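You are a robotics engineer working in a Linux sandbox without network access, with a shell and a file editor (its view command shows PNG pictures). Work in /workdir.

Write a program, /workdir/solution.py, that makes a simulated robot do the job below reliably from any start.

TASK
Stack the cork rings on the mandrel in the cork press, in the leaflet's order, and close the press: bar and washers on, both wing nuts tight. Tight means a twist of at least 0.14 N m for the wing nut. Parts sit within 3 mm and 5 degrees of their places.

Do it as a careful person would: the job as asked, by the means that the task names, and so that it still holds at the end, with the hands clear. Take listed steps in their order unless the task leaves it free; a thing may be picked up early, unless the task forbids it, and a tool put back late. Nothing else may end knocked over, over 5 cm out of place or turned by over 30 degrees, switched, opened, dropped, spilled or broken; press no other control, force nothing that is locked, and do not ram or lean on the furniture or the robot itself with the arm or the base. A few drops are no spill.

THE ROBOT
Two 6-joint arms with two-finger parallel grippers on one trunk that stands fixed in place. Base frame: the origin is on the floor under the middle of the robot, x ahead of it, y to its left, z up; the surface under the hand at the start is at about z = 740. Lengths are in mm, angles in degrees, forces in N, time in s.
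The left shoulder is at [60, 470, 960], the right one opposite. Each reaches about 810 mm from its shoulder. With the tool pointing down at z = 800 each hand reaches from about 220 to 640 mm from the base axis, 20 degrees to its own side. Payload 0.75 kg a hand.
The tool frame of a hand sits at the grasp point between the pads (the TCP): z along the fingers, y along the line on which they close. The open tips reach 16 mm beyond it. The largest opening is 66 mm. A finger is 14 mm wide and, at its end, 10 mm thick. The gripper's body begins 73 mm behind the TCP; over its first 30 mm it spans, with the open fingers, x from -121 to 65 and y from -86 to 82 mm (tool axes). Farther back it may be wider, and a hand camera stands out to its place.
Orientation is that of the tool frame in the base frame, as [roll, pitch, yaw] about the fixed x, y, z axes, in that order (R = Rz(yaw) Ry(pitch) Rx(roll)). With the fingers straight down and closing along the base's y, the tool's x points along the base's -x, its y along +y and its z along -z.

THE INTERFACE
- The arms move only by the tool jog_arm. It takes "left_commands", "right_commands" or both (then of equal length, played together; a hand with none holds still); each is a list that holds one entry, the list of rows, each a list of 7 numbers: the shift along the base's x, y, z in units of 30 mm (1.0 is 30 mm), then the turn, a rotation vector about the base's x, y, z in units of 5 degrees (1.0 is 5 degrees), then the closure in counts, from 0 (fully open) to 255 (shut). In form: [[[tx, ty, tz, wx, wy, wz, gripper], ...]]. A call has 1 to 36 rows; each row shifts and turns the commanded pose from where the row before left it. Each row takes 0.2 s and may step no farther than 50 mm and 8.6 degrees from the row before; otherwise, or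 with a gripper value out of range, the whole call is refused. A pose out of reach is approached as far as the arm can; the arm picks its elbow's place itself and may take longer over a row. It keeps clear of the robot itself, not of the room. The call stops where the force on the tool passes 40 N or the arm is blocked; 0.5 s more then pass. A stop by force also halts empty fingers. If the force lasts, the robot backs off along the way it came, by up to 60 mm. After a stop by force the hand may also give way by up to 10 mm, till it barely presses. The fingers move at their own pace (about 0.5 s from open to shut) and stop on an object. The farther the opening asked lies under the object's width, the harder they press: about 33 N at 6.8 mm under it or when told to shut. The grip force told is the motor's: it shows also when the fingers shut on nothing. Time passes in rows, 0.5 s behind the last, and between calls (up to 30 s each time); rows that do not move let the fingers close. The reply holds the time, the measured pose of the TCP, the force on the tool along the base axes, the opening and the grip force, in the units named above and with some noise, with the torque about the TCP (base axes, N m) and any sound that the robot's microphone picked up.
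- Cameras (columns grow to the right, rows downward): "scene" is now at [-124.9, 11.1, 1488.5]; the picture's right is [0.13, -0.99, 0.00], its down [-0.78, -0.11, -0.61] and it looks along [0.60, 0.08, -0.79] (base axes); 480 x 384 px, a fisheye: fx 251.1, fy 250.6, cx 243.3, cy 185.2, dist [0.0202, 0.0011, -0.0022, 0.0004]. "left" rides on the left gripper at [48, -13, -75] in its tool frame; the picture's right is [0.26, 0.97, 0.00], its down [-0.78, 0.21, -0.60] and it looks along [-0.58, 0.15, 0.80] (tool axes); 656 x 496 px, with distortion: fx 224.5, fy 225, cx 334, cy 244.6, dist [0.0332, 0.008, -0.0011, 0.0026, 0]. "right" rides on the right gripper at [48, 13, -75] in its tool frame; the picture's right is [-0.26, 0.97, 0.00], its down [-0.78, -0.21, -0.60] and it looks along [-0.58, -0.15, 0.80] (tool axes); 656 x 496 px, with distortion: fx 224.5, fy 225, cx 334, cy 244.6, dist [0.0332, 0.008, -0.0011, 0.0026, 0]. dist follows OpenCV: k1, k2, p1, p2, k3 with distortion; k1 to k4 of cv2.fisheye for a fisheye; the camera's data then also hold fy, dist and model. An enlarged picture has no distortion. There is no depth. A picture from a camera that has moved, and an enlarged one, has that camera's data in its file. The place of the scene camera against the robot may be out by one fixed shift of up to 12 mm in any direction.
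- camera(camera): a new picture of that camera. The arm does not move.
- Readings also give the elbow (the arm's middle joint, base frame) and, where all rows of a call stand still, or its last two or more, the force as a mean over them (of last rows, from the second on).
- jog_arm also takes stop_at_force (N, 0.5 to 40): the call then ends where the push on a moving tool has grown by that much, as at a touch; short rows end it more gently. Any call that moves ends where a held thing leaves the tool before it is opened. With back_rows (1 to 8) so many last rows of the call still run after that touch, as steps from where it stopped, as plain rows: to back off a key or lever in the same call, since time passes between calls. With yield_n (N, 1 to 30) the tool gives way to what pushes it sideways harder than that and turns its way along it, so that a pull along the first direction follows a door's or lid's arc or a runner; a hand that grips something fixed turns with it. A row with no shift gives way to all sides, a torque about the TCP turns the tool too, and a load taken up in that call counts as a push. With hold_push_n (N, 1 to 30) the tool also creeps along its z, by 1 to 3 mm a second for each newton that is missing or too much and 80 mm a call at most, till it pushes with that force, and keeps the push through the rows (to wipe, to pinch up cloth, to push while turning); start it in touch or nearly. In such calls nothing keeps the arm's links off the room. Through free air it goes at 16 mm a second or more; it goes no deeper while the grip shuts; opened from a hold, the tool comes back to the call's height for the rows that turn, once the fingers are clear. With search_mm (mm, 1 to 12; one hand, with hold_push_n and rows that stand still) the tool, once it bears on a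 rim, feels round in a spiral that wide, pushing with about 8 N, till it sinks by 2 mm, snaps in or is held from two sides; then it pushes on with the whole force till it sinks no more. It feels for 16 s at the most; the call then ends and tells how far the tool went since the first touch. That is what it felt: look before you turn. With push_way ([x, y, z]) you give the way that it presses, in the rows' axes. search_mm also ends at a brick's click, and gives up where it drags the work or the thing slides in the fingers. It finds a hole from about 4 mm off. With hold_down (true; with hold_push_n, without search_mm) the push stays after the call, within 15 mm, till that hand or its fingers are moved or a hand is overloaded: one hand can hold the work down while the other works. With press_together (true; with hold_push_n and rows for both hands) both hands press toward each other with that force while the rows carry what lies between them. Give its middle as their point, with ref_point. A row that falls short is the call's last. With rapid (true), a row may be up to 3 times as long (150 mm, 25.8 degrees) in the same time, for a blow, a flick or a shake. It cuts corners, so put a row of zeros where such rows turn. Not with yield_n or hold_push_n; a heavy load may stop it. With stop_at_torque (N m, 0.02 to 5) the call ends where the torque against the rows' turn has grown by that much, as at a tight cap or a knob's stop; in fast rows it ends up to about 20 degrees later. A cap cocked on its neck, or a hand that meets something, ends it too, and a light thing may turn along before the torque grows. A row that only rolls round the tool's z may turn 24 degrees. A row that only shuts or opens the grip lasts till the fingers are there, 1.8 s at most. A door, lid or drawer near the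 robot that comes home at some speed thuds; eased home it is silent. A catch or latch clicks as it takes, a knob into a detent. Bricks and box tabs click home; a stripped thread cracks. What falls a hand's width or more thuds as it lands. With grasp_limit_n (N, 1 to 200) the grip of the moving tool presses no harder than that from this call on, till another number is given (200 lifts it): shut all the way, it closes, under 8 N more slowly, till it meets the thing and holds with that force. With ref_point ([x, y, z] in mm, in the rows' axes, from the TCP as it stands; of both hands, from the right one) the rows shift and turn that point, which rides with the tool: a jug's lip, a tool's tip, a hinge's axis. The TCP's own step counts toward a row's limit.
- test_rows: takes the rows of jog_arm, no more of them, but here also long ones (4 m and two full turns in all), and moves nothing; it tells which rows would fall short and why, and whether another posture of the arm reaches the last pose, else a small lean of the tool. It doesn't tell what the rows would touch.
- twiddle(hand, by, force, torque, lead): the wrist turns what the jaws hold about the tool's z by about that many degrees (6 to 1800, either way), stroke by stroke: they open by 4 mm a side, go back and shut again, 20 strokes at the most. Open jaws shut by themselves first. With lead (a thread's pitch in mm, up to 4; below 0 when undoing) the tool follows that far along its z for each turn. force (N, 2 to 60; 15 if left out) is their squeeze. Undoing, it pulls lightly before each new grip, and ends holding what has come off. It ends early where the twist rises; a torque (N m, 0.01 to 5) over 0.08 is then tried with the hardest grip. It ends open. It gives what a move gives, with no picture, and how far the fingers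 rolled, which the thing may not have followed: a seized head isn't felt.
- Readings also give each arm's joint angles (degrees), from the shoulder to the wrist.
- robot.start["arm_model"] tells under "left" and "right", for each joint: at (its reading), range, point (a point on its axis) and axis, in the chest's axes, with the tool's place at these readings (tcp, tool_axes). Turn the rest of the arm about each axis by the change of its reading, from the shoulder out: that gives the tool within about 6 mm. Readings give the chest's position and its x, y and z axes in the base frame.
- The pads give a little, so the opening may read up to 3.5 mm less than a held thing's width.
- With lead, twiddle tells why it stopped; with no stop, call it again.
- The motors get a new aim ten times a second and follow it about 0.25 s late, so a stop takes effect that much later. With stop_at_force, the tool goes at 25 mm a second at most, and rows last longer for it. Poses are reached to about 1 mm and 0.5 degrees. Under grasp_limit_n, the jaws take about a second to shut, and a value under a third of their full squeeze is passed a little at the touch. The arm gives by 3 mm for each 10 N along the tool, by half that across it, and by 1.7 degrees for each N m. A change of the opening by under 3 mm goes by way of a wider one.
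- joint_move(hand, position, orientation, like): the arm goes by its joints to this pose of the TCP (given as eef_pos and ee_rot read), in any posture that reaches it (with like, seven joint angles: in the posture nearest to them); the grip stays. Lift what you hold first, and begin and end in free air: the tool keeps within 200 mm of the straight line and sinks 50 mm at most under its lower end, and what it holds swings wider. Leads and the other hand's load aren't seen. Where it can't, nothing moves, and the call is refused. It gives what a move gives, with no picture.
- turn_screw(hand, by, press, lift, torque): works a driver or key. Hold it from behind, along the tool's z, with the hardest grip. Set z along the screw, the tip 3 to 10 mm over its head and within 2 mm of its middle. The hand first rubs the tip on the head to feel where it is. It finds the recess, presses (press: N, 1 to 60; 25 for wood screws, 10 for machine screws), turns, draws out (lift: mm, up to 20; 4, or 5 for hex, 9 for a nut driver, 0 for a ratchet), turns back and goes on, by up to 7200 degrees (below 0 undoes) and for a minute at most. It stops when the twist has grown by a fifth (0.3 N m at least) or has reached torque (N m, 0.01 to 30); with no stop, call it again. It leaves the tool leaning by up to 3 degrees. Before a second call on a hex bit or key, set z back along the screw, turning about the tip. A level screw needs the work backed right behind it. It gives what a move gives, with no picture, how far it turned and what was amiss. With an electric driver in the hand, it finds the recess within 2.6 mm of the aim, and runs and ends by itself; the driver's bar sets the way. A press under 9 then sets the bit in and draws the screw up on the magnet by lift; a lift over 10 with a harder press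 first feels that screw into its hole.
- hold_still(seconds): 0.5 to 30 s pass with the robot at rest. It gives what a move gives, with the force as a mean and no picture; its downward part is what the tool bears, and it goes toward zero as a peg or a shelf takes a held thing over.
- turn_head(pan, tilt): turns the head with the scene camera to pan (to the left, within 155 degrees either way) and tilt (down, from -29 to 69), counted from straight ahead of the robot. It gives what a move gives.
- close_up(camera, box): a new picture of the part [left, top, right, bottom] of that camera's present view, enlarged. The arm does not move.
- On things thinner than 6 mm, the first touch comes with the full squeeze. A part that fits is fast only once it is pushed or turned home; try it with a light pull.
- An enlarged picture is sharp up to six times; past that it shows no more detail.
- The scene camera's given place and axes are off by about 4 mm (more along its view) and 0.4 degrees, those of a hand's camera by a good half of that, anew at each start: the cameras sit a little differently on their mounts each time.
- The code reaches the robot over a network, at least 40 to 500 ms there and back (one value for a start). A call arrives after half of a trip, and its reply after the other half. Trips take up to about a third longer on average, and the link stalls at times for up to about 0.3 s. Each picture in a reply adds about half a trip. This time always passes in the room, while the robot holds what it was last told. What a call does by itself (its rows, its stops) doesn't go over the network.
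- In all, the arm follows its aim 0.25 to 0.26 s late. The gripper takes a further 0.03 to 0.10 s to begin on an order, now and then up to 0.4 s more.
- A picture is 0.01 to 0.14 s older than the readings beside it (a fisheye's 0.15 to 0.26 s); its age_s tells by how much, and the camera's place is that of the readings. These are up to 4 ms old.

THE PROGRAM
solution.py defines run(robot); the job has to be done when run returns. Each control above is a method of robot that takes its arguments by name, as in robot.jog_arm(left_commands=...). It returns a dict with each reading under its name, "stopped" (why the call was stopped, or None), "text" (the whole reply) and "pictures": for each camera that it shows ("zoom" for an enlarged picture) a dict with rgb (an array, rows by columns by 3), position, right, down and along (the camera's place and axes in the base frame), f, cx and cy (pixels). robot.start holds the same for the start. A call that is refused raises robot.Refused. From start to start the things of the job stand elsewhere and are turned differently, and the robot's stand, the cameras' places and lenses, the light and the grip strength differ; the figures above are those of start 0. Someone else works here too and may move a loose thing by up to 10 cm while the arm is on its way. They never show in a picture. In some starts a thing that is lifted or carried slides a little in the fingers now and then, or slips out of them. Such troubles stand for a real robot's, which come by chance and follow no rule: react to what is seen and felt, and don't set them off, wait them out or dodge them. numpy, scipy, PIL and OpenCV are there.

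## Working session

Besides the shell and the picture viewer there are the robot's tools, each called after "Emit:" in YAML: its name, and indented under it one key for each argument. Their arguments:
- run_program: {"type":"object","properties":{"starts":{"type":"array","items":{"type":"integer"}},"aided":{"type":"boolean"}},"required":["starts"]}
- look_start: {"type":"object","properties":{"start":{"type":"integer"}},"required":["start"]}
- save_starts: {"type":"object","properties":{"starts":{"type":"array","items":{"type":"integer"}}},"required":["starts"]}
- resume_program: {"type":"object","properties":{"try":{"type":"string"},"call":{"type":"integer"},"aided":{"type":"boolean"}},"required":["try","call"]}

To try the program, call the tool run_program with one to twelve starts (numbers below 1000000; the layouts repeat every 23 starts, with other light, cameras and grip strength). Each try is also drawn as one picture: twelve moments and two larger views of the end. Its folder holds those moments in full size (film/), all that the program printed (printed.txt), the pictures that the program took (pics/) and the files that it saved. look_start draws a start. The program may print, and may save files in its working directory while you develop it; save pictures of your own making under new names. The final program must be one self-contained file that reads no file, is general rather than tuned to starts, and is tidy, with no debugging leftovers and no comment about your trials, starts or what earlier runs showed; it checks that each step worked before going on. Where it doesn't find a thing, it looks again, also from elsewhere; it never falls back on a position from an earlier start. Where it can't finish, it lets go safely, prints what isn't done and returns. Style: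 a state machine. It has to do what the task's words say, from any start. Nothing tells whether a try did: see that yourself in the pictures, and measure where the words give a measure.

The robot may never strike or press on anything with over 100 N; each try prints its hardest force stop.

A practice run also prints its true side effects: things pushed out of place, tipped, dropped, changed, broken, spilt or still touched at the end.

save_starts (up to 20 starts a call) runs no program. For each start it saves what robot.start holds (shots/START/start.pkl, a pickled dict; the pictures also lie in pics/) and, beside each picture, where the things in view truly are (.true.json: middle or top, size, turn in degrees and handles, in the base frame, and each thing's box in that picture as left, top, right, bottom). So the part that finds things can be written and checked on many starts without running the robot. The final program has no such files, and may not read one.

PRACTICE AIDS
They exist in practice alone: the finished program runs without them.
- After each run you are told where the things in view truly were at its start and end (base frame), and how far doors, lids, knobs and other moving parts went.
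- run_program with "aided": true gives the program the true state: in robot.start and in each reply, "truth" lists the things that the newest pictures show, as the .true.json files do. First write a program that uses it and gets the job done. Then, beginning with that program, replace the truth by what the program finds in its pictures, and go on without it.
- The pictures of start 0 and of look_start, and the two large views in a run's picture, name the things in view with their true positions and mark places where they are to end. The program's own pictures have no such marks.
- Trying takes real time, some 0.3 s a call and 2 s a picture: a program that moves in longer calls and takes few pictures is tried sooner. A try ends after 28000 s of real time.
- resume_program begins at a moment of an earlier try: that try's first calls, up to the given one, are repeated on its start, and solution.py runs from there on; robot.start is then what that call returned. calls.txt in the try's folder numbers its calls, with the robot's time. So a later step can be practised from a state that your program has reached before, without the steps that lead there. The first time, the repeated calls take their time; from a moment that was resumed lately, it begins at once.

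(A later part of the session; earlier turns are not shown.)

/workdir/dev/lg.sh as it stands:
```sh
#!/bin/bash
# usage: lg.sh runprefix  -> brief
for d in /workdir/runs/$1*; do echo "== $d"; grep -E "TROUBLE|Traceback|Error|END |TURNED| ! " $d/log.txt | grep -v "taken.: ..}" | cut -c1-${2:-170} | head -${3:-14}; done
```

Emit:
run_program:
  starts: [94,119,109,112,113,114]

```text
start 94: the program ran to its end; ended at 1608 s after 993 calls; force stops 0; side effects: none; picture: runs/040_start94/film.png
truly, at the start (base frame, mm): burl cork ring middle [477.0, 408.0, 754.0], turned -107.0 degrees; burl cork ring middle [463.0, 485.0, 746.0], turned 22.0 degrees; trim cork ring middle [625.0, 294.0, 743.0], turned -129.0 degrees; plain cork ring middle [356.0, 138.0, 746.0], turned -16.0 degrees; plain cork ring middle [339.0, 55.0, 746.0], turned 179.0 degrees; plain cork ring middle [402.0, 242.0, 758.0], turned 161.0 degrees; trim cork ring middle [621.0, 140.0, 743.0], turned 16.0 degrees; plain cork ring middle [367.0, 305.0, 751.0], turned -4.0 degrees; plain cork ring middle [411.0, -68.0, 746.0], turned 48.0 degrees; plain cork ring middle [576.0, 70.0, 746.0], turned -133.0 degrees; trim cork ring middle [488.0, 135.0, 746.0], turned -29.0 degrees; burl cork ring middle [448.0, 182.0, 754.0], turned 168.0 degrees; steel mandrel middle [537.0, -306.0, 836.0], turned 91.0 degrees; press bar middle [420.0, -238.0, 760.0], turned -110.0 degrees; wide washer middle [607.0, -257.0, 741.0], turned 155.0 degrees; wide washer middle [401.0, 27.0, 741.0], turned 37.0 degrees
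truly, at the end (base frame, mm): burl cork ring middle [475.0, 20.0, 776.0], turned -4.0 degrees; burl cork ring middle [475.0, 20.0, 896.0], turned -117.0 degrees; trim cork ring middle [475.0, 20.0, 798.0], turned -149.0 degrees; plain cork ring middle [475.0, 20.0, 833.0], turned -104.0 degrees; plain cork ring middle [475.0, 20.0, 820.0], turned 175.0 degrees; plain cork ring middle [475.0, 20.0, 808.0], turned -75.0 degrees; trim cork ring middle [475.0, 20.0, 842.0], turned -20.0 degrees; plain cork ring middle [475.0, 20.0, 864.0], turned 92.0 degrees; plain cork ring middle [475.0, 20.0, 852.0], turned -1.0 degrees; plain cork ring middle [475.0, 20.0, 877.0], turned -127.0 degrees; trim cork ring middle [475.0, 20.0, 886.0], turned 13.0 degrees; burl cork ring middle [475.0, 20.0, 789.0], turned 151.0 degrees; steel mandrel middle [475.0, 20.0, 832.0], turned 152.0 degrees; press bar middle [475.0, 21.0, 909.0], turned -90.0 degrees; wide washer middle [475.0, -38.0, 917.0], turned 170.0 degrees; wide washer middle [476.0, 78.0, 917.0], turned -60.0 degrees
The press is stacked and closed.

start 119: the program ran to its end; ended at 2192 s after 1234 calls; force stops 0; side effects: none; picture: runs/040_start119/film.png
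truly, at the start (base frame, mm): burl cork ring middle [654.0, 352.0, 746.0], turned -68.0 degrees; burl cork ring middle [501.0, 353.0, 754.0], turned 20.0 degrees; trim cork ring middle [419.0, 50.0, 743.0], turned 2.0 degrees; plain cork ring middle [715.0, 290.0, 746.0], turned 90.0 degrees; plain cork ring middle [418.0, -53.0, 746.0], turned -157.0 degrees; plain cork ring middle [620.0, 49.0, 746.0], turned 74.0 degrees; trim cork ring middle [506.0, 97.0, 743.0], turned 127.0 degrees; plain cork ring middle [418.0, 340.0, 751.0], turned -16.0 degrees; plain cork ring middle [511.0, 295.0, 754.0], turned 47.0 degrees; plain cork ring middle [366.0, 229.0, 746.0], turned 160.0 degrees; trim cork ring middle [401.0, 397.0, 743.0], turned -16.0 degrees; burl cork ring middle [545.0, 432.0, 746.0], turned -83.0 degrees; steel mandrel middle [617.0, -380.0, 836.0], turned 92.0 degrees; press bar middle [469.0, -485.0, 747.0], turned -56.0 degrees; wide washer middle [540.0, -151.0, 741.0], turned 41.0 degrees; wide washer middle [423.0, 14.0, 741.0], turned -5.0 degrees
truly, at the end (base frame, mm): burl cork ring middle [525.0, -31.0, 896.0], turned -151.0 degrees; burl cork ring middle [525.0, -30.0, 776.0], turned 85.0 degrees; trim cork ring middle [525.0, -31.0, 886.0], turned 179.0 degrees; plain cork ring middle [525.0, -30.0, 852.0], turned 70.0 degrees; plain cork ring middle [525.0, -30.0, 808.0], turned -151.0 degrees; plain cork ring middle [525.0, -31.0, 877.0], turned 76.0 degrees; trim cork ring middle [525.0, -30.0, 842.0], turned 160.0 degrees; plain cork ring middle [525.0, -31.0, 864.0], turned 86.0 degrees; plain cork ring middle [525.0, -30.0, 820.0], turned 134.0 degrees; plain cork ring middle [525.0, -30.0, 833.0], turned 89.0 degrees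; trim cork ring middle [525.0, -30.0, 798.0], turned 119.0 degrees; burl cork ring middle [525.0, -30.0, 789.0], turned -10.0 degrees; steel mandrel middle [525.0, -30.0, 832.0], turned 120.0 degrees; press bar middle [525.0, -31.0, 909.0], turned 89.0 degrees; wide washer middle [525.0, 28.0, 917.0], turned -15.0 degrees; wide washer middle [524.0, -88.0, 917.0], turned -25.0 degrees
The press is stacked and closed.

start 109: the program ran to its end; ended at 1889 s after 1030 calls; force stops 0; side effects: none; picture: runs/040_start109/film.png
truly, at the start (base frame, mm): burl cork ring middle [608.0, 196.0, 746.0], turned 52.0 degrees; burl cork ring middle [321.0, 335.0, 746.0], turned -144.0 degrees; trim cork ring middle [578.0, 362.0, 749.0], turned -82.0 degrees; plain cork ring middle [472.0, 219.0, 750.0], turned 172.0 degrees; plain cork ring middle [339.0, 405.0, 746.0], turned 18.0 degrees; plain cork ring middle [383.0, 217.0, 746.0], turned 121.0 degrees; trim cork ring middle [393.0, 549.0, 743.0], turned 6.0 degrees; plain cork ring middle [649.0, 424.0, 746.0], turned 29.0 degrees; plain cork ring middle [348.0, 67.0, 746.0], turned 94.0 degrees; plain cork ring middle [615.0, 557.0, 746.0], turned -8.0 degrees; trim cork ring middle [482.0, 579.0, 743.0], turned 117.0 degrees; burl cork ring middle [486.0, 502.0, 754.0], turned -97.0 degrees; steel mandrel middle [531.0, -186.0, 836.0], turned 85.0 degrees; press bar middle [317.0, -61.0, 747.0], turned -97.0 degrees; wide washer middle [393.0, -95.0, 749.0], turned 63.0 degrees; wide washer middle [358.0, -288.0, 741.0], turned -70.0 degrees
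truly, at the end (base frame, mm): burl cork ring middle [475.0, 120.0, 789.0], turned 116.0 degrees; burl cork ring middle [475.0, 119.0, 896.0], turned 91.0 degrees; trim cork ring middle [475.0, 120.0, 798.0], turned -82.0 degrees; plain cork ring middle [475.0, 120.0, 877.0], turned -98.0 degrees; plain cork ring middle [475.0, 120.0, 864.0], turned 95.0 degrees; plain cork ring middle [475.0, 120.0, 852.0], turned 26.0 degrees; trim cork ring middle [475.0, 120.0, 842.0], turned 173.0 degrees; plain cork ring middle [475.0, 120.0, 833.0], turned -40.0 degrees; plain cork ring middle [475.0, 120.0, 820.0], turned 50.0 degrees; plain cork ring middle [475.0, 120.0, 808.0], turned -84.0 degrees; trim cork ring middle [475.0, 120.0, 886.0], turned -8.0 degrees; burl cork ring middle [475.0, 120.0, 776.0], turned -4.0 degrees; steel mandrel middle [475.0, 120.0, 832.0], turned 150.0 degrees; press bar middle [475.0, 120.0, 909.0], turned -90.0 degrees; wide washer middle [476.0, 178.0, 917.0], turned 120.0 degrees; wide washer middle [475.0, 62.0, 917.0], turned -101.0 degrees
The press is stacked and closed.

start 112: the program ran to its end; ended at 1807 s after 961 calls; force stops 0; side effects: none; picture: runs/040_start112/film.png
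truly, at the start (base frame, mm): burl cork ring middle [495.0, 374.0, 746.0], turned -88.0 degrees; burl cork ring middle [579.0, -69.0, 746.0], turned -19.0 degrees; trim cork ring middle [425.0, -72.0, 745.0], turned -5.0 degrees; plain cork ring middle [325.0, 74.0, 746.0], turned -69.0 degrees; plain cork ring middle [347.0, -82.0, 746.0], turned 33.0 degrees; plain cork ring middle [642.0, 188.0, 746.0], turned 146.0 degrees; trim cork ring middle [525.0, 205.0, 754.0], turned 159.0 degrees; plain cork ring middle [472.0, 181.0, 758.0], turned -102.0 degrees; plain cork ring middle [371.0, 275.0, 752.0], turned 99.0 degrees; plain cork ring middle [579.0, -142.0, 746.0], turned 103.0 degrees; trim cork ring middle [325.0, 182.0, 743.0], turned 52.0 degrees; burl cork ring middle [478.0, 87.0, 759.0], turned -167.0 degrees; steel mandrel middle [486.0, -431.0, 836.0], turned 84.0 degrees; press bar middle [345.0, -297.0, 759.0], turned -136.0 degrees; wide washer middle [327.0, -18.0, 741.0], turned 153.0 degrees; wide washer middle [375.0, -502.0, 741.0], turned 30.0 degrees
truly, at the end (base frame, mm): burl cork ring middle [475.0, -80.0, 776.0], turned -109.0 degrees; burl cork ring middle [475.0, -81.0, 896.0], turned -106.0 degrees; trim cork ring middle [475.0, -80.0, 798.0], turned -6.0 degrees; plain cork ring middle [475.0, -80.0, 808.0], turned -162.0 degrees; plain cork ring middle [475.0, -80.0, 820.0], turned 14.0 degrees; plain cork ring middle [475.0, -80.0, 864.0], turned 140.0 degrees; trim cork ring middle [475.0, -80.0, 842.0], turned -151.0 degrees; plain cork ring middle [475.0, -80.0, 852.0], turned 142.0 degrees; plain cork ring middle [475.0, -80.0, 877.0], turned -150.0 degrees; plain cork ring middle [475.0, -80.0, 833.0], turned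 20.0 degrees; trim cork ring middle [475.0, -80.0, 886.0], turned -60.0 degrees; burl cork ring middle [475.0, -80.0, 789.0], turned -106.0 degrees; steel mandrel middle [475.0, -80.0, 832.0], turned 158.0 degrees; press bar middle [476.0, -79.0, 909.0], turned 90.0 degrees; wide washer middle [475.0, -138.0, 917.0], turned 130.0 degrees; wide washer middle [476.0, -22.0, 917.0], turned -12.0 degrees
The press is stacked and closed.

start 113: the program ran to its end; ended at 2176 s after 1175 calls; force stops 0; side effects: none; picture: runs/040_start113/film.png
truly, at the start (base frame, mm): burl cork ring middle [603.0, 203.0, 746.0], turned -119.0 degrees; burl cork ring middle [657.0, 271.0, 746.0], turned -151.0 degrees; trim cork ring middle [329.0, 247.0, 743.0], turned -169.0 degrees; plain cork ring middle [582.0, -60.0, 746.0], turned -10.0 degrees; plain cork ring middle [341.0, 12.0, 746.0], turned 51.0 degrees; plain cork ring middle [622.0, 40.0, 746.0], turned -140.0 degrees; trim cork ring middle [575.0, 395.0, 743.0], turned 168.0 degrees; plain cork ring middle [462.0, 85.0, 758.0], turned -7.0 degrees; plain cork ring middle [341.0, 366.0, 746.0], turned 27.0 degrees; plain cork ring middle [479.0, 364.0, 746.0], turned 63.0 degrees; trim cork ring middle [329.0, 139.0, 743.0], turned -31.0 degrees; burl cork ring middle [429.0, 142.0, 754.0], turned 157.0 degrees; steel mandrel middle [534.0, -386.0, 836.0], turned 92.0 degrees; press bar middle [355.0, -310.0, 757.0], turned 20.0 degrees; wide washer middle [474.0, -435.0, 741.0], turned 124.0 degrees; wide washer middle [631.0, -159.0, 741.0], turned -130.0 degrees
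truly, at the end (base frame, mm): burl cork ring middle [475.0, -80.0, 776.0], turned -168.0 degrees; burl cork ring middle [475.0, -81.0, 896.0], turned -164.0 degrees; trim cork ring middle [475.0, -81.0, 886.0], turned 73.0 degrees; plain cork ring middle [475.0, -80.0, 877.0], turned -4.0 degrees; plain cork ring middle [475.0, -80.0, 808.0], turned 48.0 degrees; plain cork ring middle [475.0, -80.0, 864.0], turned -144.0 degrees; trim cork ring middle [475.0, -80.0, 842.0], turned 111.0 degrees; plain cork ring middle [475.0, -80.0, 820.0], turned -24.0 degrees; plain cork ring middle [475.0, -80.0, 852.0], turned -116.0 degrees; plain cork ring middle [475.0, -80.0, 833.0], turned -42.0 degrees; trim cork ring middle [475.0, -80.0, 798.0], turned -104.0 degrees; burl cork ring middle [475.0, -80.0, 789.0], turned 159.0 degrees; steel mandrel middle [475.0, -80.0, 832.0], turned 150.0 degrees; press bar middle [475.0, -81.0, 909.0], turned 89.0 degrees; wide washer middle [475.0, -138.0, 917.0], turned -114.0 degrees; wide washer middle [475.0, -23.0, 917.0], turned -127.0 degrees
The press is stacked and closed.

start 114: the program ran to its end; ended at 2095 s after 1225 calls; force stops 2, the hardest at 40 N; side effects: none; picture: runs/040_start114/film.png
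truly, at the start (base frame, mm): burl cork ring middle [521.0, 471.0, 746.0], turned 81.0 degrees; burl cork ring middle [605.0, -75.0, 746.0], turned -52.0 degrees; trim cork ring middle [384.0, 172.0, 743.0], turned -77.0 degrees; plain cork ring middle [685.0, 346.0, 746.0], turned -45.0 degrees; plain cork ring middle [400.0, 72.0, 746.0], turned -98.0 degrees; plain cork ring middle [376.0, 240.0, 746.0], turned 43.0 degrees; trim cork ring middle [576.0, 138.0, 755.0], turned 167.0 degrees; plain cork ring middle [559.0, 244.0, 754.0], turned 39.0 degrees; plain cork ring middle [439.0, 17.0, 746.0], turned -140.0 degrees; plain cork ring middle [380.0, -103.0, 746.0], turned -46.0 degrees; trim cork ring middle [633.0, 408.0, 743.0], turned -168.0 degrees; burl cork ring middle [495.0, 163.0, 754.0], turned 102.0 degrees; steel mandrel middle [591.0, -370.0, 836.0], turned 90.0 degrees; press bar middle [677.0, -300.0, 747.0], turned -111.0 degrees; wide washer middle [448.0, -441.0, 741.0], turned -169.0 degrees; wide washer middle [417.0, -157.0, 741.0], turned 157.0 degrees
truly, at the end (base frame, mm): burl cork ring middle [525.0, -30.0, 789.0], turned -13.0 degrees; burl cork ring middle [526.0, -30.0, 896.0], turned -70.0 degrees; trim cork ring middle [525.0, -30.0, 798.0], turned -129.0 degrees; plain cork ring middle [525.0, -30.0, 864.0], turned -49.0 degrees; plain cork ring middle [525.0, -30.0, 820.0], turned -121.0 degrees; plain cork ring middle [525.0, -30.0, 852.0], turned -70.0 degrees; trim cork ring middle [525.0, -30.0, 842.0], turned -150.0 degrees; plain cork ring middle [525.0, -30.0, 877.0], turned 77.0 degrees; plain cork ring middle [525.0, -30.0, 833.0], turned -155.0 degrees; plain cork ring middle [525.0, -30.0, 808.0], turned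 -28.0 degrees; trim cork ring middle [526.0, -30.0, 886.0], turned 179.0 degrees; burl cork ring middle [525.0, -30.0, 776.0], turned 81.0 degrees; steel mandrel middle [525.0, -30.0, 832.0], turned 30.0 degrees; press bar middle [525.0, -30.0, 909.0], turned -91.0 degrees; wide washer middle [525.0, 28.0, 917.0], turned 155.0 degrees; wide washer middle [525.0, -88.0, 917.0], turned 90.0 degrees
The press is stacked and closed.
```

```bash
cd /workdir; dev/lg.sh 040 130 30 | grep -v "stopped in row [23] (.* the held"
```

```text
== /workdir/runs/040_start109
[269 531s] TROUBLE the green isn't where it was seen
[1030 1889s] END 18 True real 1713.86 cpu 215.42 mem 343616
== /workdir/runs/040_start112
[466 963s] TROUBLE the bar lies otherwise than it seemed
[496 1023s] TROUBLE the washer lies otherwise than it seemed
[961 1807s] END 18 True real 1771.24 cpu 208.85 mem 202392
== /workdir/runs/040_start113
[1175 2176s] END 18 True real 2177.18 cpu 465.72 mem 346088
== /workdir/runs/040_start114
[74 166s] TROUBLE the mandrel didn't go on
[183 361s] TROUBLE the red didn't go on
[260 494s] TROUBLE the plain didn't go on
[771 1419s] TROUBLE the fingers didn't get astride the nut
[1060 1858s]    ! jog_arm {'stopped': 'stopped in row 6 (left hand): the force on the tool passed its limit at 40 N (the readings 
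[1061 1860s] TROUBLE the fingers didn't get astride the nut
[1066 1868s]    ! jog_arm {'stopped': 'stopped in row 7 (left hand): the force on the tool passed its limit at 40 N (the readings 
[1066 1868s] TROUBLE the hand couldn't get there
[1161 2003s] TROUBLE the fingers didn't get astride the nut
[1181 2032s]    ! jog_arm {'stopped': 'stopped in row 3 (right hand): the arm was blocked (hand on something outside); the command
[1225 2094s] END 18 True real 2627.07 cpu 218.76 mem 202088
== /workdir/runs/040_start119
[139 290s] TROUBLE the burl didn't go on
[150 305s] TROUBLE the burl didn't go on
[185 365s] TROUBLE the red wasn't gripped
[191 375s] TROUBLE the red isn't where it was seen
[226 475s] TROUBLE the red didn't go on
[360 709s] TROUBLE the plain didn't go on
[403 782s] TROUBLE the green didn't go on
[451 853s] TROUBLE the plain didn't go on
[616 1124s]    ! jog_arm {'stopped': 'stopped in row 8 (right hand): the held thing left the tool; the commanded pose is now the m
[616 1124s] TROUBLE the hand couldn't get there
[646 1192s]    ! jog_arm {'stopped': 'stopped in row 13 (left hand): the held thing left the tool; the commanded pose is now the m
[646 1192s] TROUBLE the hand couldn't get there
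[675 1259s]    ! jog_arm {'stopped': 'stopped in row 7 (right hand): the held thing left the tool; the commanded pose is now the m
[676 1262s] TROUBLE the washer wasn't gripped
[772 1418s] TROUBLE the nut isn't where it was seen
[805 1521s] TROUBLE the nut has turned in the fingers
[1234 2192s] END 18 True real 2479.03 cpu 390.75 mem 344508
== /workdir/runs/040_start94
[217 389s] TROUBLE the plain didn't go on
[438 722s] TROUBLE there is no way to take the bar
[462 779s] TROUBLE there is no way to take the bar
[993 1608s] END 18 True real 1643.79 cpu 207.7 mem 344916
```

```bash
cd /workdir; ls; ls dev | head -100; wc -l src/*.py
```

```text
__pycache__
dev
pics
runs
shots
solution.py
src
start0
a1.py
a2.py
a3.py
a4.py
a5.py
a6.py
a7.py
a8.py
a9.py
b1.py
b2.py
b3.py
b4.py
b5.py
base0.py
c1.py
c2.py
c3.py
d1.py
d2.py
d3.py
e1.py
e2.py
e3.py
ed.py
fin.py
fix.pkl
g1.py
g2.py
g3.py
g4.py
g5.py
g6.py
g7.py
g8.py
g9.py
h1.py
h2.py
h3.py
h4.py
h5.py
h6.py
h7.py
h8.py
hooks.py
i1.py
i2.py
k1.py
k2.py
k3.py
k4.py
k5.py
k6.py
k7.py
l.sh
lg.sh
lib.py
m1.py
m2.py
m3.py
m4.py
m5.py
mem.sh
mk.sh
pnp.pkl
pnp0.py
pnp1.py
q.sh
s1.py
s2.py
s3.py
s4.py
s5.py
show.py
src_031
t1.py
t2.py
t3.py
t4.py
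t5.py
t6.py
util.py
view0.py
w.sh
x1.py
x2.py
x3.py
x4.py
x5.py
x6.py
x7.py
x8.py
z1.py
z2.py
z3.py
z4.py
   154 src/a_geometry.py
   181 src/b_shapes.py
   205 src/c_view.py
   397 src/d_survey.py
   185 src/e_kinematics.py
   384 src/f_arm.py
   543 src/g_plan.py
   205 src/h_hand.py
   568 src/i_job.py
  2822 total
```

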